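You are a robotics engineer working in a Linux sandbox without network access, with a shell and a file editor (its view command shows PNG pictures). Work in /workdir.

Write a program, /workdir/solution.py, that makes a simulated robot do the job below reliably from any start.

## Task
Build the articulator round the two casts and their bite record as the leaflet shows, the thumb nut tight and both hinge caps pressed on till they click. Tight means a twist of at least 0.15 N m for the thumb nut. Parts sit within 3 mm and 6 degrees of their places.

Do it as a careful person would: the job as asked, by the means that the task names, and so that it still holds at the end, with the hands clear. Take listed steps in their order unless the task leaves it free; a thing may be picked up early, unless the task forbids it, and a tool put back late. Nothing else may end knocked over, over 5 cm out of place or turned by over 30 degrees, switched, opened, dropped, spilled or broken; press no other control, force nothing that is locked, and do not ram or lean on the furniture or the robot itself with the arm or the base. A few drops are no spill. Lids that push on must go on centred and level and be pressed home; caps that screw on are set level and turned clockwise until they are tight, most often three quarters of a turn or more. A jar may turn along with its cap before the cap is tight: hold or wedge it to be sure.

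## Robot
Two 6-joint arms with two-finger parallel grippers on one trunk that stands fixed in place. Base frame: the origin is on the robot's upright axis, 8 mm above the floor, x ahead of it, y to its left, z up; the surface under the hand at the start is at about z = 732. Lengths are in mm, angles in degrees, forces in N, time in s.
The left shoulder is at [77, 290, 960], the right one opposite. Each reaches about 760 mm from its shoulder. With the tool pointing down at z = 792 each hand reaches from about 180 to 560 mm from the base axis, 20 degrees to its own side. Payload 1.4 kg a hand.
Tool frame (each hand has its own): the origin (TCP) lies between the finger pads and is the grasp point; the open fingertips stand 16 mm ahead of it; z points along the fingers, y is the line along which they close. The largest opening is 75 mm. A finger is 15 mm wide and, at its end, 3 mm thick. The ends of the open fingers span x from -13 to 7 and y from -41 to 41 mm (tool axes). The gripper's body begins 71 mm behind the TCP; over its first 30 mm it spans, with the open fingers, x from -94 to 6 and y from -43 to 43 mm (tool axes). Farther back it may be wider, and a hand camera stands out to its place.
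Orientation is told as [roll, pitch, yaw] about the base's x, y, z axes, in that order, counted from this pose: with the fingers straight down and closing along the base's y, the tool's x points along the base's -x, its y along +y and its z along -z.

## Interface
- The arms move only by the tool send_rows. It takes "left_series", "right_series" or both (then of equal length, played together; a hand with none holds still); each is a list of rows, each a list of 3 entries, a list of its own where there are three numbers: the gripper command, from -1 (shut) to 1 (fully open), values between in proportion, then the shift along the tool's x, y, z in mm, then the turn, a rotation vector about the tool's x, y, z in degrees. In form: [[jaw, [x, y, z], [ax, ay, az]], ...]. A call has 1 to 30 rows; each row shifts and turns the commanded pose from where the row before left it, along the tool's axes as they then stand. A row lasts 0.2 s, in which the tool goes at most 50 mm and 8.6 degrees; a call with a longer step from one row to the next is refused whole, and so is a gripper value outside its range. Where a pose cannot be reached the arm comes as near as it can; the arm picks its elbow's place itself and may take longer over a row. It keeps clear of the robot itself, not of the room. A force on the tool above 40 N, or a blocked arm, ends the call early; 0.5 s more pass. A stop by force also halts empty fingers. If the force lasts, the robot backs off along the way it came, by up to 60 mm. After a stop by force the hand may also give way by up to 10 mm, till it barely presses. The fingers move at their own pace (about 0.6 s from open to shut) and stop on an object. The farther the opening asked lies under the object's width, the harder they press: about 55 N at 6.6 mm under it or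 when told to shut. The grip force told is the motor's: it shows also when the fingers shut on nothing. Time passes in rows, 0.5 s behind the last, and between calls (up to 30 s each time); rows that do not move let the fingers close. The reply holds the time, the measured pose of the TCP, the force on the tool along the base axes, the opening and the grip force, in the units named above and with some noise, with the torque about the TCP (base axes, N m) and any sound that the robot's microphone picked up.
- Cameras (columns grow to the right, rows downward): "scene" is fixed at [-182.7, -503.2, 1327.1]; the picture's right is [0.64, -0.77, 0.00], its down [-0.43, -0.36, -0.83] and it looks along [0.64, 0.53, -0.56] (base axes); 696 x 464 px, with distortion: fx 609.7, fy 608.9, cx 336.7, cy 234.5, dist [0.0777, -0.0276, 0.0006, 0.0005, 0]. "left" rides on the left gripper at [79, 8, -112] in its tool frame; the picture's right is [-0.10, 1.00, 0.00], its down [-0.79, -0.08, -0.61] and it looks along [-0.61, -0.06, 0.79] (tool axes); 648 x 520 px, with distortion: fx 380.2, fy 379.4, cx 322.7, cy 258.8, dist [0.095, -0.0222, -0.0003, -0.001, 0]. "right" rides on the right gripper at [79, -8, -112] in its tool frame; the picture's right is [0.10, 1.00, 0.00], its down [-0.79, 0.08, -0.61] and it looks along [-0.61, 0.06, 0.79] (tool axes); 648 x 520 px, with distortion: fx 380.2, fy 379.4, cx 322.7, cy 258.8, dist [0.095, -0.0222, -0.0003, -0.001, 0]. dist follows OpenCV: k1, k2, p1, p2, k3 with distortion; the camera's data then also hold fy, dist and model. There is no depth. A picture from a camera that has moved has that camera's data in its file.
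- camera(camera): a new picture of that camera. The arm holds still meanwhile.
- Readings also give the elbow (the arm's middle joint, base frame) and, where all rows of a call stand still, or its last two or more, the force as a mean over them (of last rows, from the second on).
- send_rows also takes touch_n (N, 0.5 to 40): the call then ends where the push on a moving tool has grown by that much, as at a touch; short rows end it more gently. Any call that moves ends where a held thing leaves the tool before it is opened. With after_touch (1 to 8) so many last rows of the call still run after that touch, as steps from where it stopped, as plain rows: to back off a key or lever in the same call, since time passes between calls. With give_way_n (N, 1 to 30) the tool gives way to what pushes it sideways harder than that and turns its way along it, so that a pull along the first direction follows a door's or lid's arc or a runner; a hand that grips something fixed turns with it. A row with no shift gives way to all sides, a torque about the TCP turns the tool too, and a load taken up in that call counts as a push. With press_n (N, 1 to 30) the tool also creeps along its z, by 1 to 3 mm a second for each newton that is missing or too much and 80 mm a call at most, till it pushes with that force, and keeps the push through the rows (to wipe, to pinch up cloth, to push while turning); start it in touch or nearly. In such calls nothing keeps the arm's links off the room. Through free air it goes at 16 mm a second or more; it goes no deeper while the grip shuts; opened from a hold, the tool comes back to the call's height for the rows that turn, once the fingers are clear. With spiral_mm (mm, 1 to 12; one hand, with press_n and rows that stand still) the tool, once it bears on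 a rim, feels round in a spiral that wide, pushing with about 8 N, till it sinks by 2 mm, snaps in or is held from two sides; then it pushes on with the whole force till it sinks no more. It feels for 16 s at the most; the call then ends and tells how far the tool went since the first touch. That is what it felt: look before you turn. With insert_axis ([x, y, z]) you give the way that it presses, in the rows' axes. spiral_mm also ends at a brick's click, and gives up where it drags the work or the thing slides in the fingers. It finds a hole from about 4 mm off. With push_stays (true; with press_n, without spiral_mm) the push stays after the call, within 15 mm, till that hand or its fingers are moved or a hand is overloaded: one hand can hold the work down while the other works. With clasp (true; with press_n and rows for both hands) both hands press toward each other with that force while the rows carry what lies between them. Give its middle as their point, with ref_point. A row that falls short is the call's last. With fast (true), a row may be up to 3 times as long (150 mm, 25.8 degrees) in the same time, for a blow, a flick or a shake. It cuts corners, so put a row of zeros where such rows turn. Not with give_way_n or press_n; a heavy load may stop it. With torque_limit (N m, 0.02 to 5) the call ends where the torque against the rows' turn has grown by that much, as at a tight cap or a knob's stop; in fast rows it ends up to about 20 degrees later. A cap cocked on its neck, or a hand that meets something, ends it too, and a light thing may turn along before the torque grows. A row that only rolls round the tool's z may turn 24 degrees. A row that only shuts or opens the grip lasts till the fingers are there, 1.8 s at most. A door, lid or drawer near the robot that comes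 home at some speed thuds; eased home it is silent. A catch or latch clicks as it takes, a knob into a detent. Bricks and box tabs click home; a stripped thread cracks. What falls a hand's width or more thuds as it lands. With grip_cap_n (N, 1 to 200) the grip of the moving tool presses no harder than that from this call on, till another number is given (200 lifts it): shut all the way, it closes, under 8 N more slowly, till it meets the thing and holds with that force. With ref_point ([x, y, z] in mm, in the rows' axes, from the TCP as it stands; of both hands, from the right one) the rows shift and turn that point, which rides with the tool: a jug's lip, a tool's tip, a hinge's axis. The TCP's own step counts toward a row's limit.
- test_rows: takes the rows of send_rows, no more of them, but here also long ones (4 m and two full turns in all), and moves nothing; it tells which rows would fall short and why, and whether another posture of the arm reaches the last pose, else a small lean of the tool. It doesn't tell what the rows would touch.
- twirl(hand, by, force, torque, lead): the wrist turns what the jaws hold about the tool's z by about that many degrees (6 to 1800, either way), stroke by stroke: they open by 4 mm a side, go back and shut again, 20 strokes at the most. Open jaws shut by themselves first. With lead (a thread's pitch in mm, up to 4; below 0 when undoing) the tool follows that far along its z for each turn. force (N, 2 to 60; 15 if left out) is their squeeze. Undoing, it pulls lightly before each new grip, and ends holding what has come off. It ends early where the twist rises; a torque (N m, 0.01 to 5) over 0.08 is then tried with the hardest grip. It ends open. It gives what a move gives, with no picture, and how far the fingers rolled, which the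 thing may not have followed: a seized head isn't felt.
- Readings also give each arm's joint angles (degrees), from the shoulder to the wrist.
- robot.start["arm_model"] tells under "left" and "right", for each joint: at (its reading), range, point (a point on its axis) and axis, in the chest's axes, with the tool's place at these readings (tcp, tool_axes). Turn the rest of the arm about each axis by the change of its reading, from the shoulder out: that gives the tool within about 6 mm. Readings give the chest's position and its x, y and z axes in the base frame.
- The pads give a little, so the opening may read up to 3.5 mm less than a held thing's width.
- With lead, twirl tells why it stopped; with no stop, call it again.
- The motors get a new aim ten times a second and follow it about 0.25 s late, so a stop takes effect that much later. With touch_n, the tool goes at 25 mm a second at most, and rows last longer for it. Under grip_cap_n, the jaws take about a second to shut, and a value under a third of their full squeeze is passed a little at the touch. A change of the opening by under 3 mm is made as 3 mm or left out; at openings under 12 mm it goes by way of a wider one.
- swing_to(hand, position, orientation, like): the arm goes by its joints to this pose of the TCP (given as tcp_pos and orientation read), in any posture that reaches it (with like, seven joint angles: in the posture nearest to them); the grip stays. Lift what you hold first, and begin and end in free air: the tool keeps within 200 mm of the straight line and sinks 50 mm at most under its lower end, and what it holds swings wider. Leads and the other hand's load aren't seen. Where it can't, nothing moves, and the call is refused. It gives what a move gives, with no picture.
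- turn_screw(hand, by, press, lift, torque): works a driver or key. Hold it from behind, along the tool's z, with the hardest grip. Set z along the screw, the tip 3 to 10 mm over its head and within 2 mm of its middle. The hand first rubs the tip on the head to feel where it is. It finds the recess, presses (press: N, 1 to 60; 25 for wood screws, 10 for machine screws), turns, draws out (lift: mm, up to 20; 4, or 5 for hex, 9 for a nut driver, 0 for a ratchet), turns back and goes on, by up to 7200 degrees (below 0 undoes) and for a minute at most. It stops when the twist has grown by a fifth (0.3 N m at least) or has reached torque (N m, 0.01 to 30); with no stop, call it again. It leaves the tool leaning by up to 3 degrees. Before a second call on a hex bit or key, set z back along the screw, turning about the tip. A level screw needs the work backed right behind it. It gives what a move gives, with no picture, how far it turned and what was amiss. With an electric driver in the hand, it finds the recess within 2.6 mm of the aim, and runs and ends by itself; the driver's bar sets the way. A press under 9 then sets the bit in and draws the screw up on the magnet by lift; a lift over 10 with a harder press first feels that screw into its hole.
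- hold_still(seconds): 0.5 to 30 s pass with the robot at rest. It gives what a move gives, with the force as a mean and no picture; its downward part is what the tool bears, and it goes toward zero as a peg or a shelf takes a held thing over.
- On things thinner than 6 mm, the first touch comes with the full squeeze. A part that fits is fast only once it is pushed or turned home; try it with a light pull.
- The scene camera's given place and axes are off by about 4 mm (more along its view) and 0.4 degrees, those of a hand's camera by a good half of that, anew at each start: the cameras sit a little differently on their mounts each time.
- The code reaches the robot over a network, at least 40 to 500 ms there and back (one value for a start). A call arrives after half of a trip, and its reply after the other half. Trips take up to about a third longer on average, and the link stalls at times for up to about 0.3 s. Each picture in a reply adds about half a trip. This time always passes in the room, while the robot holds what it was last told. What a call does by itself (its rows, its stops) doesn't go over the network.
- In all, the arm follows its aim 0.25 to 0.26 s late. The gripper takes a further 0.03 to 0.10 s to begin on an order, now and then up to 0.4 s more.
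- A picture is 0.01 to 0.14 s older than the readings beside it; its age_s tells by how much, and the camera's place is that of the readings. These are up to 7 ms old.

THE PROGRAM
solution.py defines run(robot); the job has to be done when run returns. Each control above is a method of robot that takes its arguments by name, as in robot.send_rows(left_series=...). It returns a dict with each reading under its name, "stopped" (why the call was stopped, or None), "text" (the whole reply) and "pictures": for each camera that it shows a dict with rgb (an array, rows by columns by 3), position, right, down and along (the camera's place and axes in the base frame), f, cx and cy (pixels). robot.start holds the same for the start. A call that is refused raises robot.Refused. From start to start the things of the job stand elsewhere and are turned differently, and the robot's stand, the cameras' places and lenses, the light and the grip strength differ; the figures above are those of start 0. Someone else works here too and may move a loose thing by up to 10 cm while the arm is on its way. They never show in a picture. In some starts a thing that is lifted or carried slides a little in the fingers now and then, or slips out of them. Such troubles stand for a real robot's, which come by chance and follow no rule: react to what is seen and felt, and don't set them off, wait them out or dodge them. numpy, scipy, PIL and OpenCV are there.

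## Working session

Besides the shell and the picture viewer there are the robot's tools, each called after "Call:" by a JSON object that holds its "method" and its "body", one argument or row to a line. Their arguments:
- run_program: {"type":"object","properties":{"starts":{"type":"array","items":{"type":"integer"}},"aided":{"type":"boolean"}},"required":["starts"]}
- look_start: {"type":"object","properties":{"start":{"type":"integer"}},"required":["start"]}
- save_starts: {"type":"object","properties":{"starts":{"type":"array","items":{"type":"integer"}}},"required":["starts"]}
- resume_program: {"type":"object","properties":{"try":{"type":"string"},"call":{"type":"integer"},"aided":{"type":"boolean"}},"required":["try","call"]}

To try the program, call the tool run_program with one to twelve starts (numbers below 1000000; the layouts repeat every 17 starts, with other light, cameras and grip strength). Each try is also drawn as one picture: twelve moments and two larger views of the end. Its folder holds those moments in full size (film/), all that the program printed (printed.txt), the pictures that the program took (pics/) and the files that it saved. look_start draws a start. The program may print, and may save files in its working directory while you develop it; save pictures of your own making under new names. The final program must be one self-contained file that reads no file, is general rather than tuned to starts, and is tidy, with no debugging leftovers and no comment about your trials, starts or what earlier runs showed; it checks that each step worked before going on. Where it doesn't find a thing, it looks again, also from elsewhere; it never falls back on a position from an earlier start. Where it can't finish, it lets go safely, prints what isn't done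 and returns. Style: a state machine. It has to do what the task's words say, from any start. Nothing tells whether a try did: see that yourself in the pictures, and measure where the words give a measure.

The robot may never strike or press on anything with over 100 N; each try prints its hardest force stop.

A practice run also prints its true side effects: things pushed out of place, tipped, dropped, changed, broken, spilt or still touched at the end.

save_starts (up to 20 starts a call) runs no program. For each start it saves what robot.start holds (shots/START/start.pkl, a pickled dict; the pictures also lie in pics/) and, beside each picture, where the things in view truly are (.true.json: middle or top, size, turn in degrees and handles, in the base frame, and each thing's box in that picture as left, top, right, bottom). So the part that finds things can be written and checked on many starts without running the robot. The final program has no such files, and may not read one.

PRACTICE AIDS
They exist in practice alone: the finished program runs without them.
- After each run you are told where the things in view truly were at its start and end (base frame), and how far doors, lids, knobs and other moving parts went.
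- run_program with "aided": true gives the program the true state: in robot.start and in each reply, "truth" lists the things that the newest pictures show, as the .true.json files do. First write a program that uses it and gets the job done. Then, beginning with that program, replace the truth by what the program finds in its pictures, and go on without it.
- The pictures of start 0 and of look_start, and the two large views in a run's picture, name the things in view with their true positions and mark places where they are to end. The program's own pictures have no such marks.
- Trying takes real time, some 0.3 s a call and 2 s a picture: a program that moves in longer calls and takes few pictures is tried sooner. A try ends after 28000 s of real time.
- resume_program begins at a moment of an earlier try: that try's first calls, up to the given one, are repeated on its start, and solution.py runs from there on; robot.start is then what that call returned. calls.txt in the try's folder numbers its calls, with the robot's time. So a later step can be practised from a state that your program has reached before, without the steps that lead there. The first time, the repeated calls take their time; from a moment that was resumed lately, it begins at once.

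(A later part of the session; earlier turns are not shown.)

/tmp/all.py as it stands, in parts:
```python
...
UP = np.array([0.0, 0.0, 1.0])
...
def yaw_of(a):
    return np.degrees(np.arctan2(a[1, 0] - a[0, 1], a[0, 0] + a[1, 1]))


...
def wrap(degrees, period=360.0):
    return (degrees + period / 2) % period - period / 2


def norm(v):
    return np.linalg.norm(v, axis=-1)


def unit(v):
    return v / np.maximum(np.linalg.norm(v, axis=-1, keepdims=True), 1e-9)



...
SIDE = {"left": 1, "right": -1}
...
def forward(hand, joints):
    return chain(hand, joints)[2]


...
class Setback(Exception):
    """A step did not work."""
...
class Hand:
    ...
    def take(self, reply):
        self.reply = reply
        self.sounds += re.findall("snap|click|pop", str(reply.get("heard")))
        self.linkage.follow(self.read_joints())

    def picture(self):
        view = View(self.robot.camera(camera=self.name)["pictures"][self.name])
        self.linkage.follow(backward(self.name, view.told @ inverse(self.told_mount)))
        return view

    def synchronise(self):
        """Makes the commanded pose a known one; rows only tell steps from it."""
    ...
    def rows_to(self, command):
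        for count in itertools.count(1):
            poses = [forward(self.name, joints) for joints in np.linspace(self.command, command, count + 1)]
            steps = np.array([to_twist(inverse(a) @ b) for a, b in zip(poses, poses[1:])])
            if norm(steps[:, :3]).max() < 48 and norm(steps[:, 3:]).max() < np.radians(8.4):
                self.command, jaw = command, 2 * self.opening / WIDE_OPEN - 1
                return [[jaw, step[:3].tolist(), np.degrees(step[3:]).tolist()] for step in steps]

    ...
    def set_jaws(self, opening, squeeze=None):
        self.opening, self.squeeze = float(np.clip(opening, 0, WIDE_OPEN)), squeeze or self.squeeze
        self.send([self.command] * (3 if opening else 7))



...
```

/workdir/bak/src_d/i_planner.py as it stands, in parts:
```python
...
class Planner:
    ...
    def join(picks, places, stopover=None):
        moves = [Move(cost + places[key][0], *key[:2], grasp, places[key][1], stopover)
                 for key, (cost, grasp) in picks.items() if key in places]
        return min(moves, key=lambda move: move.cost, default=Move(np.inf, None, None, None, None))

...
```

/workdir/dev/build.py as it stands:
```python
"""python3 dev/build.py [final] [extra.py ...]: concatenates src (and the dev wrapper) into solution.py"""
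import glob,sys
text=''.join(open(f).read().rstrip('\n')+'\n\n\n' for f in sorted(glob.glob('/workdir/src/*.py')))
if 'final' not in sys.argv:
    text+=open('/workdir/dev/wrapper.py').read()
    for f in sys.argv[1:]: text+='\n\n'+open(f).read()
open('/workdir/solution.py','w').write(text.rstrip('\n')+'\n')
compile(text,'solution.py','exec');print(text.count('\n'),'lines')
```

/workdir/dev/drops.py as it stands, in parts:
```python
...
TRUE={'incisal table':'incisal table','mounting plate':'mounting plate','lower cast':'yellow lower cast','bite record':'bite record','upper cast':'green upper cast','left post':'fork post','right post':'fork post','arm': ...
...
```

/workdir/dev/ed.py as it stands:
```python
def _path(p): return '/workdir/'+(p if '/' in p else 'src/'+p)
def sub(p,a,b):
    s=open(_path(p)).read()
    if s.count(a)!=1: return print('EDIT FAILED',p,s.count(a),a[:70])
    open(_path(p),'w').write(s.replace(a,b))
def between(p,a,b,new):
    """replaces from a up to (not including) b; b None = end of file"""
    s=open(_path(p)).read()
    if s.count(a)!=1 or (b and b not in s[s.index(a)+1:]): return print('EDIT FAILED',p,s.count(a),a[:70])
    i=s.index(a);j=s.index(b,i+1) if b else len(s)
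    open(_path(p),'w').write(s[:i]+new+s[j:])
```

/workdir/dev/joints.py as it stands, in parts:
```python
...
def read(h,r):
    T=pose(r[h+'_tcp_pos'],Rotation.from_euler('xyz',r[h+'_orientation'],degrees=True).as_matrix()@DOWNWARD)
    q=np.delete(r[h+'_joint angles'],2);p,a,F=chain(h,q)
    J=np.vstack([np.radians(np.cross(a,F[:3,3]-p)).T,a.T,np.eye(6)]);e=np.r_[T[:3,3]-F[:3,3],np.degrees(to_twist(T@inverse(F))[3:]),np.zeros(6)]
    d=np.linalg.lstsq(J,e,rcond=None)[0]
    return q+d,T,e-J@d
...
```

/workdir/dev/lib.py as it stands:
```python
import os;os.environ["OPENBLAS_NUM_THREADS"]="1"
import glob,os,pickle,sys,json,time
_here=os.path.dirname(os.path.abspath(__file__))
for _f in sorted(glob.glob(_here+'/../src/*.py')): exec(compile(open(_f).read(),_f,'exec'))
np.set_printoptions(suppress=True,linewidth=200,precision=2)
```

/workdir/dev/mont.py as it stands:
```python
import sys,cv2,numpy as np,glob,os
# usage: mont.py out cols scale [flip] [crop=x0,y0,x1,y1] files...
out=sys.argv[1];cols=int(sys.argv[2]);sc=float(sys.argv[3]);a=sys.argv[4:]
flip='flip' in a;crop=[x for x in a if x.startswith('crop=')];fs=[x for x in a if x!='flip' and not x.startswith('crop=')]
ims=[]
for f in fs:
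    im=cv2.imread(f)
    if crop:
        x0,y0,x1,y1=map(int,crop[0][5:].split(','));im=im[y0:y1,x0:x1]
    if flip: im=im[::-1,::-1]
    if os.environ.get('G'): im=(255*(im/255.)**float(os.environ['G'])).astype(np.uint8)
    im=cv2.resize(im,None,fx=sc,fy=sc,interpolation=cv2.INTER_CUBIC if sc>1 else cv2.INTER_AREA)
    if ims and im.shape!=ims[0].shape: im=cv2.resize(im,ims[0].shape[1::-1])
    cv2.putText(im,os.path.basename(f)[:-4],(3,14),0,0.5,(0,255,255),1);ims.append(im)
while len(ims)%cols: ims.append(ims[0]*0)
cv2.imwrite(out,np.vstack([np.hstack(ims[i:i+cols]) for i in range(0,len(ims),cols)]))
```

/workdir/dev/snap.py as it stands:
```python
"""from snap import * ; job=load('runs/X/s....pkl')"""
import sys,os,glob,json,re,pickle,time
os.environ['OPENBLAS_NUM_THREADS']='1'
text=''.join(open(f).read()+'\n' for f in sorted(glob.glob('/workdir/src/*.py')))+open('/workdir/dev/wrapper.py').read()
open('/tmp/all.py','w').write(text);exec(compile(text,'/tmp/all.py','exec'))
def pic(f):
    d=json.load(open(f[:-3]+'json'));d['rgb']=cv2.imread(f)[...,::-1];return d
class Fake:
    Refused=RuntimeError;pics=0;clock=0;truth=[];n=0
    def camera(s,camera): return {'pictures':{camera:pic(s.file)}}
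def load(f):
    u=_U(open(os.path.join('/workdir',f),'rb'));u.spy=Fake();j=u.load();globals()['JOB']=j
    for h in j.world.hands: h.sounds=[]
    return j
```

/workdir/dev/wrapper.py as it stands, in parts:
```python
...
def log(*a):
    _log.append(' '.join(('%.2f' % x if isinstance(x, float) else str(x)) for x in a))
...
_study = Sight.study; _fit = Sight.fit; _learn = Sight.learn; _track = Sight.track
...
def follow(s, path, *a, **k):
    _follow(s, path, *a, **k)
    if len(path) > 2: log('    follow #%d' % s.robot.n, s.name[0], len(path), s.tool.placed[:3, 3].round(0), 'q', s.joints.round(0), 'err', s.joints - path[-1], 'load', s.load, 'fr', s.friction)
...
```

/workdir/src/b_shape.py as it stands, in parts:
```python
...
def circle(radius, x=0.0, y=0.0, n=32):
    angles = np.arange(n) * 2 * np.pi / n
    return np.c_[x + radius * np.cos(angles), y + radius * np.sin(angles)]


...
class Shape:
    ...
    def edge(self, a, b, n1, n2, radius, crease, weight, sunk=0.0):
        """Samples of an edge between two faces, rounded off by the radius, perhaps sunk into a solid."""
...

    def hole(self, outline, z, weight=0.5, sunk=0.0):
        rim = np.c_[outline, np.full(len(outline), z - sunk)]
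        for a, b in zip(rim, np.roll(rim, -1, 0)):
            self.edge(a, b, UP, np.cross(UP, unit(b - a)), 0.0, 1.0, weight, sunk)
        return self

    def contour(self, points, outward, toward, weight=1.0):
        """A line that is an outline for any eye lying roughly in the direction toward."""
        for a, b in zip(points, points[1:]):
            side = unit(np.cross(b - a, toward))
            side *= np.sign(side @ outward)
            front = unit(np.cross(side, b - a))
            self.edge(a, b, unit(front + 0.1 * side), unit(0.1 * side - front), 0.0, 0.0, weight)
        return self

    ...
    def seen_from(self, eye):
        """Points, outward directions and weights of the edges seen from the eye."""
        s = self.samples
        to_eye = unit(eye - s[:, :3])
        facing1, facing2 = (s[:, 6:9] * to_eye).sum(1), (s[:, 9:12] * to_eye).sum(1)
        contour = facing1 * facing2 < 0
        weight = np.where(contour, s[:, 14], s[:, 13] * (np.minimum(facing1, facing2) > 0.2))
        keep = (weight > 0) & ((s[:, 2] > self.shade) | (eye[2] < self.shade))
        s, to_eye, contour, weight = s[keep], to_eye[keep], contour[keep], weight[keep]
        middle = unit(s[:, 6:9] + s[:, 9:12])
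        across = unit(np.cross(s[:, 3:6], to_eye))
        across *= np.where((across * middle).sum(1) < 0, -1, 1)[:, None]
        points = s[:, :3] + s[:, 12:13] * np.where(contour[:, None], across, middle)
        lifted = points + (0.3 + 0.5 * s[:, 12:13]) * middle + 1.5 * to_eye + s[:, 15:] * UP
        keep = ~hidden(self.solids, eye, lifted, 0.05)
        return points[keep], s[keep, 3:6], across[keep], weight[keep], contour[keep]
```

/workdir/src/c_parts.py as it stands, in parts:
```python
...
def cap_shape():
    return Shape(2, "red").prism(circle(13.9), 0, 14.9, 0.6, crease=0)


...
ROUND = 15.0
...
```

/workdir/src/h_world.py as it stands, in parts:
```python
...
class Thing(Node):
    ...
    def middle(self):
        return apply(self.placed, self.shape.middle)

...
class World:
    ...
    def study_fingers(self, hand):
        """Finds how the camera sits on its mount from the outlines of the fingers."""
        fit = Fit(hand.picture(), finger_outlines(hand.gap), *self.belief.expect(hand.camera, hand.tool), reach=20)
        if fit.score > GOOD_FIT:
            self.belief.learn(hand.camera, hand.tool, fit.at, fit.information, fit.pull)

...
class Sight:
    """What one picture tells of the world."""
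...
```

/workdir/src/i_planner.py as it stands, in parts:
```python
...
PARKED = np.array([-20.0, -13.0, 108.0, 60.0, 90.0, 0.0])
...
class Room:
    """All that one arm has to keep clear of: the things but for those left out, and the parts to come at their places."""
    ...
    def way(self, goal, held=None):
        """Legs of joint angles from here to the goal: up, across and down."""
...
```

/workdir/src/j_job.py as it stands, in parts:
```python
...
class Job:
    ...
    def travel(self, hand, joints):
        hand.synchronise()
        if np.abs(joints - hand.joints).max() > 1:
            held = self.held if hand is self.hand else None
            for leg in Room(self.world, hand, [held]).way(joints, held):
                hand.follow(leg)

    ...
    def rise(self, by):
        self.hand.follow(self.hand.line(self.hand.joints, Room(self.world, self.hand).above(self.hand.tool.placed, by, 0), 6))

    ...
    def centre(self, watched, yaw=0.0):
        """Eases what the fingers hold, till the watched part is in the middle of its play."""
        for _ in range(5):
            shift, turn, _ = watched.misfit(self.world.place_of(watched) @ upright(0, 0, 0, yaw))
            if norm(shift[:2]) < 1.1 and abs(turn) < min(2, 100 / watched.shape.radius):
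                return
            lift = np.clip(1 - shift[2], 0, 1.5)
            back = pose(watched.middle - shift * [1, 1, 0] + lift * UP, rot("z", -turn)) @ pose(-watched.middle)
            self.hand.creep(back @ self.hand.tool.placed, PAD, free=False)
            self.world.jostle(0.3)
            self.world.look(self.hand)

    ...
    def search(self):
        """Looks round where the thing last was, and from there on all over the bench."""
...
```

```bash
cd /workdir && cat > /tmp/e.py <<'EOF'
from ed import *
J='j_job.py'
sub(J,'''        for _ in range(5):
            shift, turn, _ = watched''','''        for clear in (1, 1.2, 2, 2.5, 3):
            shift, turn, _ = watched''')
sub(J,'lift = np.clip(1 - shift[2], 0, 1.5)','lift = np.clip(clear - shift[2], 0, 2)')
EOF
dev/py /tmp/e.py; grep -A1 -E "^(PLAN|LIFT) (left|right) cap" runs/026_start1/log.txt | cut -c1-150; cat > /tmp/t.py <<'EOF'
from lib import *
for j5 in (15,165):
  for q in ([10,15,85,40,j5,0],[0,15,85,40,j5,0],[-5,15,85,40,j5,0]):
    for h in SIDE: a=forward(h,np.array(q,float));print(h,q,a[:3,3].round(),a[:3,2].round(2),a[:3,0].round(2))
EOF
dev/py /tmp/t.py
```

```text
PLAN left cap #713 t=1264 cpu=132
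    left cap left Grip(width=27, level=7.5, low=3.5, x=0.0, yaw=0.0, cost=0.0) tilt 24 cost 0.5 
--
LIFT left cap #724 t=1287 cpu=132
    follow #725 l 5 [ 299. -140.  779.] q [61. 50. 80. 27. 89. -6.] err [-0.03  0.66 -0.28 -0.15 -0.01 -0.02] load [-0.41 -0.54 -0.1  -0.15 -0.01 -0.5
--
PLAN right cap #768 t=1362 cpu=141
    right cap right Grip(width=27, level=7.5, low=3.5, x=0.0, yaw=0.0, cost=0.0) tilt 44 cost 1.7 
--
LIFT right cap #781 t=1391 cpu=141
    follow #782 r 5 [ 467. -390.  780.] q [ -9.  27. 132. -23. 103.  20.] err [ 0.02  0.16 -0.2  -0.28 -0.   -0.01] load [ 0.35 -0.28 -0.34  0.25  0.1
left [10, 15, 85, 40, 15, 0] [ 408.   76. 1114.] [-0.   -0.98 -0.2 ] [-0.75  0.13 -0.64]
right [10, 15, 85, 40, 15, 0] [ 408.  -76. 1114.] [-0.    0.98 -0.2 ] [-0.75 -0.13 -0.64]
left [0, 15, 85, 40, 15, 0] [ 442.  139. 1114.] [ 0.17 -0.97 -0.2 ] [-0.77  0.   -0.64]
right [0, 15, 85, 40, 15, 0] [ 442. -139. 1114.] [ 0.17  0.97 -0.2 ] [-0.77  0.   -0.64]
left [-5, 15, 85, 40, 15, 0] [ 454.  173. 1114.] [ 0.25 -0.95 -0.2 ] [-0.76 -0.07 -0.64]
right [-5, 15, 85, 40, 15, 0] [ 454. -173. 1114.] [ 0.25  0.95 -0.2 ] [-0.76  0.07 -0.64]
left [10, 15, 85, 40, 165, 0] [ 464.  392. 1114.] [ 0.33  0.92 -0.2 ] [-0.75  0.13 -0.64]
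right [10, 15, 85, 40, 165, 0] [ 464. -392. 1114.] [ 0.33 -0.92 -0.2 ] [-0.75 -0.13 -0.64]
left [0, 15, 85, 40, 165, 0] [ 442.  461. 1114.] [ 0.17  0.97 -0.2 ] [-0.77  0.   -0.64]
right [0, 15, 85, 40, 165, 0] [ 442. -461. 1114.] [ 0.17 -0.97 -0.2 ] [-0.77  0.   -0.64]
left [-5, 15, 85, 40, 165, 0] [ 426.  493. 1114.] [ 0.08  0.98 -0.2 ] [-0.76 -0.07 -0.64]
right [-5, 15, 85, 40, 165, 0] [ 426. -493. 1114.] [ 0.08 -0.98 -0.2 ] [-0.76  0.07 -0.64]
```

```bash
cd /workdir && cat > /tmp/x.py <<'EOF'
RESUME='/workdir/runs/026_start1/s0724_lift.pkl'
def lift(self):
    self.rise(120);L,R=self.world.hands;self.travel(L,PARKED)
    def to(h,q): h.follow(np.linspace(h.joints,np.array(q,float),20)[1:])
    to(L,[4,15,85,40,15,0])
    for q in ([4,15,85,40,15,0],[8,15,85,40,15,0],[8,22,85,33,15,0]):
        to(R,q);R.picture()
    for j6 in (80,-80):
        to(L,[4,15,85,40,15,j6]);R.picture()
Job.lift=lift
EOF
python3 dev/build.py /tmp/x.py
```

```text
2528 lines
```

Call:
{"method": "resume_program", "body": {
  "try": "026_start1",
  "call": 724,
  "aided": true
}}

```text
start 1: the program ran to its end; ended at 1335 s after 14 calls; force stops 0; side effects: ar cap is still touched; picture: runs/027_start1/film.png
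truly, at the start (base frame, mm): incisal table middle [300.0, -17.0, 749.0], turned -88.0 degrees; mounting plate middle [465.0, 201.0, 748.0], turned -85.0 degrees; yellow lower cast middle [465.0, 368.0, 758.0], turned -159.0 degrees; bite record middle [553.0, 265.0, 744.0], turned -99.0 degrees; green upper cast middle [390.0, 241.0, 768.0], turned 94.0 degrees; fork post middle [568.0, -138.0, 805.0], turned -101.0 degrees; fork post middle [548.0, -236.0, 805.0], turned -101.0 degrees; articulator arm middle [428.0, -171.0, 744.0], turned 179.0 degrees; incisal pin middle [558.0, -189.0, 800.0], turned -101.0 degrees; hinge cap middle [302.0, -140.0, 746.0], turned -120.0 degrees; hinge cap middle [473.0, -391.0, 746.0], turned 164.0 degrees; thumb nut middle [369.0, -351.0, 745.0], turned 25.0 degrees; articulator frame middle [462.0, 57.0, 752.0], turned -90.0 degrees; post stand middle [558.0, -187.0, 753.0], turned -101.0 degrees; articulator leaflet middle [711.0, 57.0, 871.0], turned -90.0 degrees
truly, at the end (base frame, mm): incisal table middle [400.0, 57.0, 759.0], turned -71.0 degrees; mounting plate middle [471.0, 57.0, 758.0], turned -91.0 degrees; yellow lower cast middle [471.0, 56.0, 781.0], turned -91.0 degrees; bite record middle [468.0, 57.0, 802.0], turned -93.0 degrees; green upper cast middle [471.0, 56.0, 834.0], turned -91.0 degrees; fork post middle [528.0, 112.0, 803.0], turned -90.0 degrees; fork post middle [528.0, 2.0, 803.0], turned -90.0 degrees; articulator arm middle [461.0, 57.0, 846.0], turned -90.0 degrees; incisal pin middle [555.0, -190.0, 800.0], turned -102.0 degrees; hinge cap middle [479.0, 114.0, 1099.0], turned -160.0 degrees; hinge cap middle [473.0, -391.0, 746.0], turned 164.0 degrees; thumb nut middle [471.0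, 56.0, 859.0], turned 54.0 degrees; post stand middle [554.0, -187.0, 753.0], turned -102.0 degrees; articulator frame middle [462.0, 57.0, 752.0], turned -90.0 degrees; articulator leaflet middle [711.0, 57.0, 871.0], turned -90.0 degrees
calls 738 pics 5 clock 1335 cpu 1
```

```bash
cd /workdir/runs/027_start1/pics; ls *.png | tail -6; python3 ../../../dev/mont.py /tmp/m3.png 3 0.8 crop=120,0,520,300 $(ls *right*.png | tail -5)
```

```text
792_right.png
794_right.png
796_right.png
798_right.png
801_right.png
```

View /tmp/m3.png

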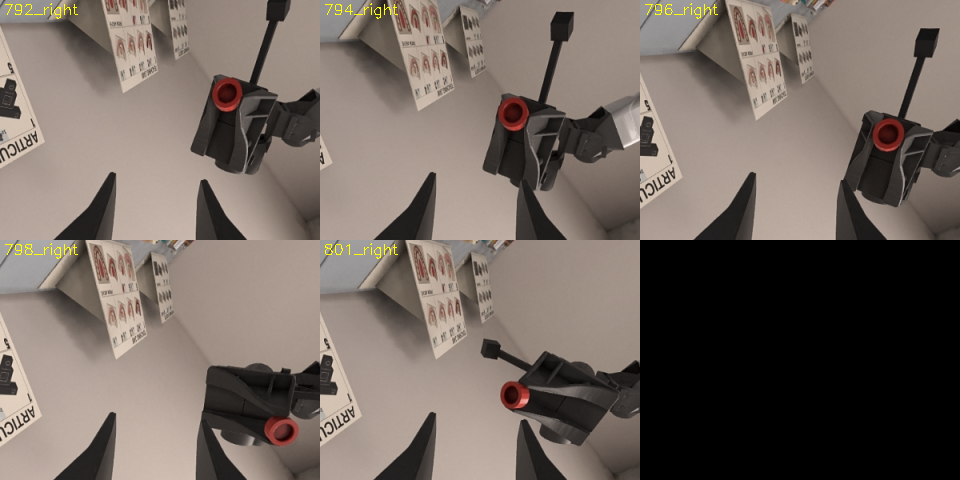

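```bash
cd /workdir/runs/027_start1/pics; python3 -c "
import cv2,numpy as np
o=[]
for f,(x,y) in (('794',(361,142)),('796',(430,168)),('798',(472,240)),('801',(363,193))):
    o.append(cv2.resize(cv2.imread(f+'_right.png')[y-26:y+26,x-26:x+26],None,fx=5,fy=5,interpolation=cv2.INTER_CUBIC))
cv2.imwrite('/tmp/m4.png',np.hstack(o))"
```

```text
(no output)
```

View /tmp/m4.png

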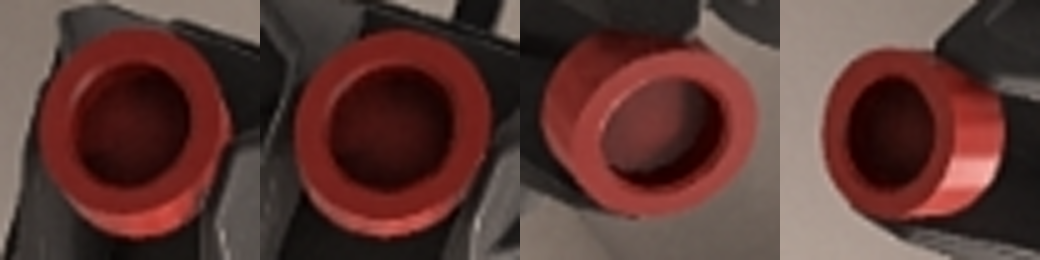

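```bash
cd /workdir && cat dev/loc_test.py dev/loc_all.py dev/plate.py; (cd dev; python3 plate.py 2>&1 | tail -12 | cut -c1-200); cat > /tmp/e.py <<'EOF'
from ed import *
B='b_shape.py'
between(B,'    def hole(self','    def contour(self','''    def hole(self, outline, z, weight=0.5, sunk=0.0, face=UP):
        rim = np.c_[outline, np.full(len(outline), z)] - sunk * face
        for a, b in zip(rim, np.roll(rim, -1, 0)):
            self.edge(a, b, face, np.cross(UP, unit(b - a)), 0.0, 1.0, weight, sunk)
        return self

''')
sub(B,'s[:, 15:] * UP','s[:, 15:] * s[:, 6:9]')
sub(B,'across[keep], weight[keep], contour[keep]','across[keep], weight[keep], (contour & (s[:, 15] == 0))[keep]')
sub('c_parts.py','0, 14.9, 0.6, crease=0)','0, 14.9, 0.6, crease=0).hole(circle(9.2), 0, 1, 0.1, -UP)')
EOF
dev/py /tmp/e.py; echo; (cd dev; python3 plate.py 2>&1 | tail -12| cut -c1-200)
```

```text
"""python3 loc_test.py run... [only=name] : locate on the drop snapshots"""
from drops import *
only=[a[5:] for a in sys.argv if a.startswith('only=')]
os.makedirs('/tmp/rp',exist_ok=True)
def fix(j):
    for t in j.world.things:
        for k,v in dict(fallen=False,lead_over_twin=0.,mishaps=collections.Counter()).items():
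            if not hasattr(t,k): setattr(t,k,v)
def draw(S,p,placed,name):
    ims=[]
    for s in S:
        im=(255*(s.view.rgb[...,::-1]/255.)**.75).astype(np.uint8);at=inverse(s.eye)@placed;c=s.view.project(apply(at,p.shape.middle));r=p.shape.radius*380/at[2,3]*1.3+15
        M=np.array([[-130/r,0,130+c[0]*130/r],[0,-130/r,130+c[1]*130/r]]);im=cv2.warpAffine(im,M,(260,260),flags=cv2.INTER_CUBIC)
        if p.found:
            for q in Outline(s.view,p.shape,at,s.screens(p,at),None).pixels: cv2.circle(im,tuple(int(v) for v in M@np.r_[q,1]),0,(0,255,0),-1)
        cv2.putText(im,name,(3,12),0,.4,(0,255,255));ims.append(im)
    cv2.imwrite('/tmp/rp/loc_%s.png'%name,np.hstack(ims))
if __name__=='__main__':
  for run in [a for a in sys.argv[1:] if '=' not in a]:
    for f in sorted(glob.glob(f'/workdir/runs/024_start{run}/s*_dropped.pkl')):
        S=[];T=[]
        if only and not any(o in load(f).part.name for o in only): continue
        for j,s,truth,n in sights(f):
            fix(j);p=j.part;p.fallen=True;s.fits={};s.learned={};_study=sys.modules['snap']._study;_study(s);S.append(s)
            T+=[x for x in truth if x['name']==TRUE[p.name] and norm((x['centre']-p.middle)[:2])<150]
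        t=min(T,key=lambda x:norm((x['centre']-p.middle)[:2]),default=None);t0=time.time();ok=j.world.locate(p,S);name='%s_%s'%(run,p.name[0]+p.name.split()[-1][:4])
        if not t: print(name,'no truth',ok);continue
        off=np.median([x['centre']-q.middle for x in truth for q in j.world.things if q.found and q is not p and q.name.split()[-1]==x['name'].split()[-1] and norm(x['centre']-q.middle)<35] or [np.zeros(3)],0);t=dict(t,centre=t['centre']-off)
        good=ok and norm(p.middle-t['centre'])<14 and abs(wrap(tilt_of(p.placed)-t['tilt'],180 if p.kind.reversible else 360))<6
        print(name,'OK' if good else 'BAD','t%d'%t['tilt'],*(((p.middle-t['centre']).round(),'t%.0f'%tilt_of(p.placed)) if ok and not good else ()),'%.0fs'%(time.time()-t0),end='; ',flush=True)
        draw(S,p,p.placed if ok else pose(t['centre']-p.shape.middle),name)
    print()
from loc_test import *
import snap
for run in [a for a in sys.argv[1:] if '=' not in a]:
    f=glob.glob(f'/workdir/runs/024_start{run}/s*_alldropped.pkl')[0];S=[];T={}
    for j,s,truth,n in sights(f,10):
        w=j.world;fix(j)
        if not S:
            for p in w.parts: p.fallen=True;p.found=False
        s.fits={};s.learned={};snap._study(s);S.append(s)
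        for x in truth: T[x['name'],tuple(np.round(np.array(x['centre'])/8))]=x
    T=list(T.values());off=[x['centre'] for x in T if 'frame' in x['name']][0]-w.frame.middle
    for p in sorted(w.parts,key=lambda p:(p.kind.colour is None)+(p.name in IN_STAND)):
        if only and not any(o in p.name for o in only): continue
        t0=time.time();ok=w.locate(p,S);name='%s_%s'%(run,p.name[0]+p.name.split()[-1][:4])
        t=min([x for x in T if x['name']==TRUE[p.name]],key=lambda x:norm(x['centre']-off-p.middle),default=None)
        if not t: print(name,'no truth',ok,end='; ');continue
        good=ok and norm(p.middle+off-t['centre'])<14 and abs(wrap(tilt_of(p.placed)-t['tilt'],180 if p.kind.reversible else 360))<6
        print(name,'OK' if good else 'BAD','t%d'%t['tilt'],*(((p.middle+off-t['centre']).round(),'t%.0f'%tilt_of(p.placed)) if ok and not good else ()),'%.0fs'%(time.time()-t0),end='; ',flush=True)
        at=p.placed if ok else pose(t['centre']-off-p.shape.middle)
        draw(sorted(S,key=lambda s:norm(s.view.project(apply(inverse(s.eye)@at,p.shape.middle))-[324,150]))[:2],p,at,name)
    print()
"""evidence right-minus-twin for the plate in all pictures up to its grip"""
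from snap import *
import glob
for run in sorted(glob.glob('/workdir/runs/02[145]_start*')):
    log=open(run+'/log.txt').read();calls=pickle.load(open(run+'/calls.pkl','rb'))
    snaps=sorted(glob.glob(run+'/s0*_choose.pkl'))
    if not snaps: continue
    from drops import sights
    out=[]
    for j,s,truth,n in itertools.chain(sights(snaps[1],3)):
        w=j.world;p=w.named['mounting plate']
        if n>int(re.search(r'LIFT mounting plate #(\d+)',log)[1]): break
        s.study();t=[x for x in truth if x['name']=='mounting plate']
        if not t: continue
        right=abs(wrap(yaw_of(p.placed)-90-t[0]['yaw'],180))<45
        at=inverse(s.camera.placed)@p.placed
        F=[Fit(s.view,p.shape,at@upright(0,0,0,y),spread(.5,.5),s.screens(p,at),4) for y in ((0,90) if right else (90,0))]
        out.append('%.0f/%.2f'%(F[0].evidence-F[1].evidence,F[0].merit-F[1].merit))
    print(run[-11:],out)
    _study(s); out = s.confirmed
    ~~~~~~^^^
  File "/tmp/all.py", line 1274, in study
    self.track(thing)
    ~~~~~~~~~~^^^^^^^
  File "/tmp/all.py", line 1323, in track
    self.tell_from_twin(thing, fit.at)
    ~~~~~~~~~~~~~~~~~~~^^^^^^^^^^^^^^^
  File "/tmp/all.py", line 1331, in tell_from_twin
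    plate.lead_over_twin = 0.8 * plate.lead_over_twin + own - twin
                                 ^^^^^^^^^^^^^^^^^^^^
AttributeError: 'Thing' object has no attribute 'lead_over_twin'

    _study(s); out = s.confirmed
    ~~~~~~^^^
  File "/tmp/all.py", line 1274, in study
    self.track(thing)
    ~~~~~~~~~~^^^^^^^
  File "/tmp/all.py", line 1323, in track
    self.tell_from_twin(thing, fit.at)
    ~~~~~~~~~~~~~~~~~~~^^^^^^^^^^^^^^^
  File "/tmp/all.py", line 1331, in tell_from_twin
    plate.lead_over_twin = 0.8 * plate.lead_over_twin + own - twin
                                 ^^^^^^^^^^^^^^^^^^^^
AttributeError: 'Thing' object has no attribute 'lead_over_twin'
```

```bash
cd /workdir && cat dev/drops.py; ls runs/025_start1/pics | head -5; ls -d runs/0[12]*_start* | tr '\n' ' '; du -sh runs; df -h /workdir | tail -1
```

```text
"""list of the drop cases of run 024: (run, call, part name, [(call, hand, file, truth)])"""
from snap import *
TRUE={'incisal table':'incisal table','mounting plate':'mounting plate','lower cast':'yellow lower cast','bite record':'bite record','upper cast':'green upper cast','left post':'fork post','right post':'fork post','arm':'articulator arm','thumb nut':'thumb nut','left cap':'hinge cap','right cap':'hinge cap','incisal pin':'incisal pin'}
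def sights(f,limit=2):
    """replays the calls after a snapshot; yields (job, Sight, truth list, call)"""
    d=os.path.dirname(f);n=int(os.path.basename(f)[1:5]);calls=pickle.load(open(d+'/calls.pkl','rb'))
    first=int(open(d+'/log.txt').readline().split('#')[1].split()[0])
    files=[f for f in sorted(glob.glob(d+'/pics/*.png'),key=lambda f:int(os.path.basename(f).split('_')[0])) if '/000_' not in f]
    files=files[-sum(c[0]=='camera' for c in calls):]
    j=load(f);w=j.world;k=sum(c[0]=='camera' for c in calls[:n-first]);got=0
    for i,(what,a,rep) in list(enumerate(calls))[n-first:]:
        w.robot.n=first+i+1
        if what!='camera': getattr(w,a.get('hand') or ('left' if 'left_series' in a else 'right')).take(rep);continue
        w.robot.file=files[k];k+=1;h=getattr(w,a['camera']);yield j,Sight(w,h,h.picture()),rep.get('truth',[]),first+i+1
        got+=1
        if got==limit: return
000_left.json
000_left.png
000_right.json
000_right.png
000_scene.json
runs/010_start0 runs/011_start0 runs/012_start0 runs/012_start1 runs/013_start1 runs/013_start10 runs/013_start3 runs/014_start1 runs/015_start0 runs/015_start1 runs/015_start2 runs/015_start3 runs/015_start4 runs/015_start5 runs/016_start0 runs/017_start0 runs/018_start0 runs/019_start0 runs/020_start0 runs/021_start10 runs/021_start11 runs/021_start6 runs/021_start7 runs/021_start8 runs/021_start9 runs/022_start8 runs/023_start8 runs/024_start13 runs/024_start14 runs/024_start15 runs/024_start16 runs/025_start1 runs/025_start12 runs/025_start13 runs/025_start14 runs/025_start15 runs/025_start2 runs/025_start3 runs/025_start4 runs/025_start5 runs/026_start1 runs/026_start13 runs/026_start16 runs/026_start2 runs/027_start1 3.9G	runs
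/dev/vda        252G  5.5G   76G   7% /
```

```bash
cd /workdir && cat > dev/survey_test.py <<'EOF'
"""survey_test.py runs... : replays prepare + survey; prints what is missing or wrong, and the plate's lead over its twin"""
from drops import *
import snap
for d in sys.argv[1:]:
    d=os.path.join('/workdir',d);calls=pickle.load(open(d+'/calls.pkl','rb'));log_=open(d+'/log.txt').read()
    n0,n1=(int(re.search(k+r' .*?#(\d+)',log_)[1]) for k in ('SURVEY','CHOOSE'))
    files=[f for f in sorted(glob.glob(d+'/pics/*.png'),key=lambda f:int(os.path.basename(f).split('_')[0])) if '/000_' not in f]
    r=Fake();r.start=pickle.load(open(d+'/start.pkl','rb'));r.start['pictures']={h:pic(d+'/pics/000_%s.png'%h) for h in SIDE}
    w=World(r);k=0;T=[];leads=[];p=w.named['mounting plate']
    for i,(what,a,rep) in enumerate(calls[:n1]):
        if what!='camera': getattr(w,a.get('hand') or ('left' if 'left_series' in a else 'right')).take(rep);continue
        r.file=files[k];k+=1;h=getattr(w,a['camera']);T+=rep.get('truth',[])
        if i<n0: w.study_fingers(h);continue
        s=Sight(w,h,h.picture());s.fits={};s.learned={};snap._study(s)
        t=[x for x in T if x['name']=='mounting plate']
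        if p in s.confirmed and t: leads.append(round(p.lead_over_twin*(1 if abs(wrap(yaw_of(p.placed)-90-t[0]['yaw'],180))<45 else -1)))
    bad=[]
    for q in w.parts:
        t=min([x for x in T if x['name']==TRUE[q.name]],key=lambda x:norm(x['centre']-q.middle),default=None)
        if not q.found: bad.append('no '+q.name)
        elif t and (norm((t['centre']-q.middle)[:2])>25 or (q.kind.period!=ROUND and abs(wrap(yaw_of(q.placed)-90-t['yaw'],q.kind.period))>5)): bad.append('WRONG '+q.name)
    print(d[-11:],leads,bad,flush=True)
EOF
(dev/py survey_test.py runs/021_start* runs/025_start{1,2,3} > /tmp/a.txt 2>&1 & dev/py survey_test.py runs/025_start{4,5,12,13,14,15} runs/026_start* > /tmp/b.txt 2>&1; wait; cat /tmp/a.txt /tmp/b.txt | cut -c1-160 | tail -22)
```

```text
021_start10 [0, 49, 82, 88] []
021_start11 [0, 29] []
/021_start6 [0, 46, 99] []
/021_start7 [0, 57, 71, 89, 107, 139, 145] []
/021_start8 [0, 30] []
/021_start9 [0, 35] []
/025_start1 [0, 18, 13, 34, 69, 105, 130, 143] ['no right cap']
/025_start2 [0, 28, 34, 42, 75, 111, 132, 148] ['no right cap']
/025_start3 [0, 18, 42, 71, 68, 70, 69] []
/025_start4 [0] []
/025_start5 [0, 57, 92] []
025_start12 [0, 5, 8, 11] []
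025_start13 [0, 52, 81, 66] []
025_start14 [0, 66, 67, 90, 127, 112, 130] []
025_start15 [0, 28, 78] []
/026_start1 [0, 22, 22, 42, 87, 118, 136, 149] []
026_start13 [0, 54, 83, 66, 67] []
026_start16 [0, 59, 65, 77, 97, 127, 111, 89, 112] []
/026_start2 [0, 20, 31, 35, 77, 112, 154, 166] []
```

```bash
cd /workdir && cat > dev/x_slip.py <<'EOF'
# test harness: lets parts slip out on the way (first carry of the chosen parts)
import random
SLIP_P = {}
SLIP_ALL = 0.6
_travel = Job.travel
def travel(self, hand, joints):
    part = self.held if hand is self.hand else None
    if part and not hasattr(part, 'slipped'):
        rng = random.Random(int(self.world.frame.middle[0] * 1000) + len(part.name)); part.slipped = rng.random() < SLIP_P.get(part.name.split()[-1], SLIP_ALL)
        if part.slipped:
            hand.synchronise(); path = np.vstack(Room(self.world, hand, [part]).way(joints, part)); path = path[:rng.randint(1, len(path))]
            if len(path) > 6: hand.follow(path[:-5])
            rows = [r for q in list(path[-5:]) + [path[-1]] * 2 for r in hand.rows_to(q + hand.load)]
            for r in rows[-4:]: r[0] = 2 * min(hand.gap + 6, 75) / 75 - 1
            hand.take(self.robot.send_rows(**{hand.name + '_series': rows})); hand.set_jaws(0)
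            print('DROP', part.name, (part.middle - self.world.frame.middle).round())
            raise Setback('slip')
    _travel(self, hand, joints)
Job.travel = travel
EOF
python3 dev/build.py dev/x_slip.py
```

```text
2537 lines
```

Call:
{"method": "run_program", "body": {
  "starts": [20,24,26,28],
  "aided": true
}}

```text
start 20: the program ran to its end; ended at 1571 s after 615 calls; force stops 0; side effects: none; picture: runs/028_start20/film.png
truly, at the start (base frame, mm): incisal table middle [423.0, 180.0, 752.0], turned -90.0 degrees; mounting plate middle [619.0, 318.0, 751.0], turned 123.0 degrees; yellow lower cast middle [513.0, 386.0, 761.0], turned -58.0 degrees; bite record middle [477.0, 270.0, 746.0], turned 47.0 degrees; green upper cast middle [566.0, 172.0, 771.0], turned -118.0 degrees; fork post middle [554.0, -94.0, 808.0], turned -97.0 degrees; fork post middle [541.0, -193.0, 808.0], turned -97.0 degrees; articulator arm middle [450.0, -306.0, 747.0], turned 92.0 degrees; incisal pin middle [548.0, -146.0, 803.0], turned -97.0 degrees; hinge cap middle [436.0, -87.0, 748.0], turned -163.0 degrees; hinge cap middle [383.0, -184.0, 748.0], turned 162.0 degrees; thumb nut middle [370.0, -73.0, 748.0], turned 155.0 degrees; articulator frame middle [529.0, 44.0, 755.0], turned -97.0 degrees; disinfectant spray bottle middle [575.0, -615.0, 1023.0], turned -97.0 degrees
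truly, at the end (base frame, mm): incisal table middle [467.0, 51.0, 762.0], turned -12.0 degrees; mounting plate middle [539.0, 43.0, 761.0], turned 83.0 degrees; yellow lower cast middle [539.0, 43.0, 784.0], turned -97.0 degrees; bite record middle [537.0, 43.0, 805.0], turned -97.0 degrees; green upper cast middle [539.0, 42.0, 837.0], turned -97.0 degrees; fork post middle [602.0, 91.0, 806.0], turned -97.0 degrees; fork post middle [557.0, -196.0, 817.0], turned -98.0 degrees; articulator arm middle [450.0, -306.0, 747.0], turned 92.0 degrees; incisal pin middle [616.0, -122.0, 748.0], turned 22.0 degrees; hinge cap middle [436.0, -87.0, 748.0], turned -163.0 degrees; hinge cap middle [383.0, -184.0, 748.0], turned 162.0 degrees; thumb nut middle [370.0, -73.0, 748.0], turned 155.0 degrees; disinfectant spray bottle middle [575.0, -615.0, 1023.0], turned -97.0 degrees; model tongue middle [579.0, 537.0, 762.0], turned -97.0 degrees; model molar middle [512.0, 637.0, 770.0], turned -97.0 degrees; post stand middle [544.0, -142.0, 756.0], turned -97.0 degrees
truly, parts that move: disinfectant spray bottle trigger turns from 0 (shut) to 20 (open) degrees: -0 at the start, -0 to -0 on the way, -0 at the end
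DROP incisal table [-58.   9.  70.]
bring, incisal table: slip
grip, incisal table: the hand has met something
grip, incisal table: the fingers do not get round it
DROP mounting plate [-2.  8. 56.]
bring, mounting plate: slip
DROP lower cast [ -2. 148.  92.]
bring, lower cast: slip
DROP right post [  -2. -241.   94.]
bring, right post: slip
DROP incisal pin [  -3. -144.   97.]
bring, incisal pin: slip
make_room, right post: no grasp takes it to its seat
make_room, right post: no grasp takes it to its seat
make_room, right post: no grasp takes it to its seat
make_room, right post: no grasp takes it to its seat
make_room, right post: no grasp takes it to its seat
make_room, right post: no grasp takes it to its seat
make_room, right post: no grasp takes it to its seat
make_room, right post: no grasp takes it to its seat
make_room, right post: no grasp takes it to its seat
make_room, right post: no grasp takes it to its seat
not done: the right post is not fitted
not done: the arm is not fitted
not done: the thumb nut is not fitted
not done: the left cap is not fitted
not done: the right cap is not fitted
not done: the incisal pin is not fitted
calls 615 pics 151 clock 1570 cpu 206

start 24: the program ran to its end; ended at 1473 s after 650 calls; force stops 0; side effects: none; picture: runs/028_start24/film.png
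truly, at the start (base frame, mm): incisal table middle [379.0, 191.0, 748.0], turned 39.0 degrees; mounting plate middle [544.0, 230.0, 747.0], turned -95.0 degrees; yellow lower cast middle [305.0, 43.0, 756.0], turned -20.0 degrees; bite record middle [394.0, 385.0, 742.0], turned -10.0 degrees; green upper cast middle [614.0, 363.0, 767.0], turned 77.0 degrees; fork post middle [573.0, -145.0, 804.0], turned -95.0 degrees; fork post middle [565.0, -245.0, 804.0], turned -95.0 degrees; articulator arm middle [436.0, -128.0, 743.0], turned -86.0 degrees; incisal pin middle [569.0, -197.0, 799.0], turned -95.0 degrees; hinge cap middle [456.0, -237.0, 744.0], turned 74.0 degrees; hinge cap middle [696.0, -256.0, 744.0], turned -37.0 degrees; thumb nut middle [339.0, 246.0, 744.0], turned -135.0 degrees; articulator frame middle [450.0, 63.0, 751.0], turned -86.0 degrees; disinfectant spray bottle middle [613.0, -578.0, 1019.0], turned -86.0 degrees; articulator leaflet middle [700.0, 79.0, 869.0], turned -86.0 degrees
truly, at the end (base frame, mm): incisal table middle [389.0, 59.0, 758.0], turned 140.0 degrees; mounting plate middle [459.0, 64.0, 757.0], turned -86.0 degrees; yellow lower cast middle [459.0, 64.0, 779.0], turned -85.0 degrees; bite record middle [456.0, 64.0, 801.0], turned -83.0 degrees; green upper cast middle [458.0, 65.0, 832.0], turned -82.0 degrees; fork post middle [513.0, 122.0, 802.0], turned -87.0 degrees; fork post middle [520.0, 11.0, 802.0], turned -86.0 degrees; articulator arm middle [468.0, 9.0, 787.0], turned -115.0 degrees; incisal pin middle [568.0, -197.0, 799.0], turned -94.0 degrees; hinge cap middle [456.0, -237.0, 744.0], turned 74.0 degrees; hinge cap middle [696.0, -256.0, 744.0], turned -37.0 degrees; thumb nut middle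 [339.0, 246.0, 744.0], turned -135.0 degrees; model tongue middle [411.0, 557.0, 758.0], turned -86.0 degrees; disinfectant spray bottle trigger middle [611.0, -547.0, 1087.0], turned to -0.0 degrees (shut 0.0, open 20.0); model molar middle [327.0, 644.0, 766.0], turned -86.0 degrees; disinfectant spray bottle middle [613.0, -578.0, 1019.0], turned -86.0 degrees
truly, parts that move: disinfectant spray bottle trigger turns from 0 (shut) to 20 (open) degrees: -0 at the start, -0 to -0 on the way, -0 at the end
DROP incisal table [-73. 129.  66.]
bring, incisal table: slip
DROP lower cast [-125.  -20.   89.]
bring, lower cast: slip
DROP bite record [-134.  307.   44.]
bring, bite record: slip
DROP upper cast [-92.  43.  94.]
bring, upper cast: slip
approach, upper cast: it is no longer there
approach, upper cast: it is no longer there
approach, upper cast: it is no longer there
DROP arm [  1.   1. 160.]
bring, arm: slip
make_room, arm: no grasp takes it to its seat
make_room, arm: no grasp takes it to its seat
make_room, arm: no grasp takes it to its seat
make_room, arm: no grasp takes it to its seat
make_room, arm: no grasp takes it to its seat
make_room, arm: no grasp takes it to its seat
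make_room, arm: no grasp takes it to its seat
make_room, arm: no grasp takes it to its seat
make_room, arm: no grasp takes it to its seat
make_room, arm: no grasp takes it to its seat
not done: the arm is not fitted
not done: the thumb nut is not fitted
not done: the left cap is not fitted
not done: the right cap is not fitted
not done: the incisal pin is not fitted
calls 650 pics 157 clock 1473 cpu 253

start 26: the program ran to its end; ended at 2193 s after 790 calls; force stops 0; side effects: none; picture: runs/028_start26/film.png
truly, at the start (base frame, mm): incisal table middle [262.0, -23.0, 749.0], turned -163.0 degrees; mounting plate middle [280.0, 218.0, 748.0], turned -80.0 degrees; yellow lower cast middle [355.0, 312.0, 757.0], turned 24.0 degrees; bite record middle [453.0, 382.0, 743.0], turned 68.0 degrees; green upper cast middle [481.0, 229.0, 768.0], turned -107.0 degrees; fork post middle [510.0, -153.0, 805.0], turned -89.0 degrees; fork post middle [512.0, -253.0, 805.0], turned -89.0 degrees; articulator arm middle [384.0, -87.0, 744.0], turned -89.0 degrees; incisal pin middle [512.0, -205.0, 800.0], turned -89.0 degrees; hinge cap middle [428.0, -190.0, 745.0], turned 178.0 degrees; hinge cap middle [595.0, -211.0, 745.0], turned 22.0 degrees; thumb nut middle [520.0, -78.0, 745.0], turned -18.0 degrees; articulator frame middle [410.0, 91.0, 752.0], turned -91.0 degrees; disinfectant spray bottle middle [522.0, -561.0, 1020.0], turned -91.0 degrees; disinfectant spray bottle trigger middle [522.0, -531.0, 1088.0], turned to -0.0 degrees (shut 0.0, open 20.0); articulator leaflet middle [667.0, 212.0, 870.0], turned -91.0 degrees
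truly, at the end (base frame, mm): incisal table middle [347.0, 92.0, 759.0], turned -138.0 degrees; mounting plate middle [419.0, 90.0, 758.0], turned -91.0 degrees; yellow lower cast middle [419.0, 89.0, 780.0], turned -91.0 degrees; bite record middle [417.0, 90.0, 802.0], turned -91.0 degrees; green upper cast middle [419.0, 90.0, 833.0], turned -92.0 degrees; fork post middle [439.0, -137.0, 795.0], turned -89.0 degrees; fork post middle [512.0, -253.0, 805.0], turned -89.0 degrees; articulator arm middle [384.0, -87.0, 744.0], turned -89.0 degrees; incisal pin middle [512.0, -205.0, 800.0], turned -89.0 degrees; hinge cap middle [428.0, -190.0, 745.0], turned 178.0 degrees; hinge cap middle [595.0, -211.0, 745.0], turned 22.0 degrees; thumb nut middle [520.0, -78.0, 745.0], turned -18.0 degrees; disinfectant spray bottle trigger middle [522.0, -531.0, 1088.0], turned to -0.0 degrees (shut 0.0, open 20.0); disinfectant spray bottle middle [522.0, -561.0, 1020.0], turned -91.0 degrees; model tongue middle [409.0, 586.0, 759.0], turned -91.0 degrees; post stand middle [511.0, -203.0, 753.0], turned -89.0 degrees
truly, parts that move: disinfectant spray bottle trigger turns from 0 (shut) to 20 (open) degrees: -0 at the start, -0 to -0 on the way, -0 at the end
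DROP lower cast [-3. 48. 89.]
bring, lower cast: slip
DROP bite record [-101.  138.   67.]
bring, bite record: slip
DROP left post [  31. -178.  125.]
bring, left post: slip
the left post is nowhere to be seen
the left post is nowhere to be seen
make_room, left post: no grasp takes it to its seat
the left post is nowhere to be seen
not done: the upper cast sits off its place
not done: the left post is not fitted
not done: the right post is not fitted
not done: the arm is not fitted
not done: the thumb nut is not fitted
not done: the left cap is not fitted
not done: the right cap is not fitted
not done: the incisal pin is not fitted
calls 790 pics 272 clock 2193 cpu 513

start 28: the program ran to its end; ended at 1325 s after 615 calls; force stops 0; side effects: none; picture: runs/028_start28/film.png
truly, at the start (base frame, mm): incisal table middle [305.0, 273.0, 748.0], turned -4.0 degrees; mounting plate middle [374.0, 326.0, 747.0], turned -68.0 degrees; yellow lower cast middle [396.0, 421.0, 757.0], turned -178.0 degrees; bite record middle [452.0, 331.0, 742.0], turned -90.0 degrees; green upper cast middle [479.0, 506.0, 767.0], turned 119.0 degrees; fork post middle [503.0, -68.0, 804.0], turned -91.0 degrees; fork post middle [502.0, -168.0, 804.0], turned -91.0 degrees; articulator arm middle [339.0, -226.0, 743.0], turned -95.0 degrees; incisal pin middle [503.0, -120.0, 799.0], turned -91.0 degrees; hinge cap middle [339.0, -41.0, 744.0], turned -51.0 degrees; hinge cap middle [712.0, -116.0, 744.0], turned 159.0 degrees; thumb nut middle [509.0, 43.0, 744.0], turned -118.0 degrees; disinfectant spray bottle middle [532.0, -478.0, 1019.0], turned -91.0 degrees; articulator frame middle [419.0, 173.0, 751.0], turned -91.0 degrees; disinfectant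 spray bottle trigger middle [533.0, -447.0, 1087.0], turned to -0.0 degrees (shut 0.0, open 20.0); articulator leaflet middle [662.0, 175.0, 870.0], turned -89.0 degrees
truly, at the end (base frame, mm): incisal table middle [357.0, 174.0, 758.0], turned -12.0 degrees; mounting plate middle [428.0, 173.0, 757.0], turned -91.0 degrees; yellow lower cast middle [428.0, 173.0, 780.0], turned -90.0 degrees; bite record middle [426.0, 173.0, 801.0], turned -91.0 degrees; green upper cast middle [428.0, 174.0, 833.0], turned -90.0 degrees; fork post middle [486.0, 227.0, 802.0], turned -91.0 degrees; fork post middle [455.0, -185.0, 794.0], turned -92.0 degrees; articulator arm middle [339.0, -226.0, 743.0], turned -95.0 degrees; incisal pin middle [503.0, -120.0, 799.0], turned -91.0 degrees; hinge cap middle [339.0, -41.0, 744.0], turned -51.0 degrees; hinge cap middle [712.0, -116.0, 744.0], turned 159.0 degrees; thumb nut middle [509.0, 43.0, 744.0], turned -118.0 degrees; disinfectant spray bottle trigger middle [533.0, -447.0, 1087.0], turned to -0.0 degrees (shut 0.0, open 20.0); disinfectant spray bottle middle [532.0, -478.0, 1019.0], turned -91.0 degrees; articulator frame middle [419.0, 173.0, 751.0], turned -91.0 degrees; model tongue middle [417.0, 669.0, 758.0], turned -91.0 degrees
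truly, parts that move: disinfectant spray bottle trigger turns from 0 (shut) to 20 (open) degrees: -0 at the start, -0 to -0 on the way, -0 at the end
DROP mounting plate [-82.  94.  67.]
bring, mounting plate: slip
bring, mounting plate: stopped: stopped in row 7 (left hand): the held thing left the tool; the commanded pose is now the measured one
DROP lower cast [11. 26. 89.]
bring, lower cast: slip
bring, lower cast: stopped: stopped in row 6 (left hand): the held thing left the tool; the commanded pose is now the measured one
DROP bite record [-107.   85.   66.]
bring, bite record: slip
DROP upper cast [-13. 295.  63.]
bring, upper cast: slip
DROP right post [  27. -314.  125.]
bring, right post: slip
make_room, right post: no grasp takes it to its seat
make_room, right post: no grasp takes it to its seat
make_room, right post: no grasp takes it to its seat
make_room, right post: no grasp takes it to its seat
make_room, right post: no grasp takes it to its seat
make_room, right post: no grasp takes it to its seat
make_room, right post: no grasp takes it to its seat
make_room, right post: no grasp takes it to its seat
make_room, right post: no grasp takes it to its seat
make_room, right post: no grasp takes it to its seat
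not done: the right post is not fitted
not done: the arm is not fitted
not done: the thumb nut is not fitted
not done: the left cap is not fitted
not done: the right cap is not fitted
not done: the incisal pin is not fitted
calls 615 pics 142 clock 1325 cpu 204
```

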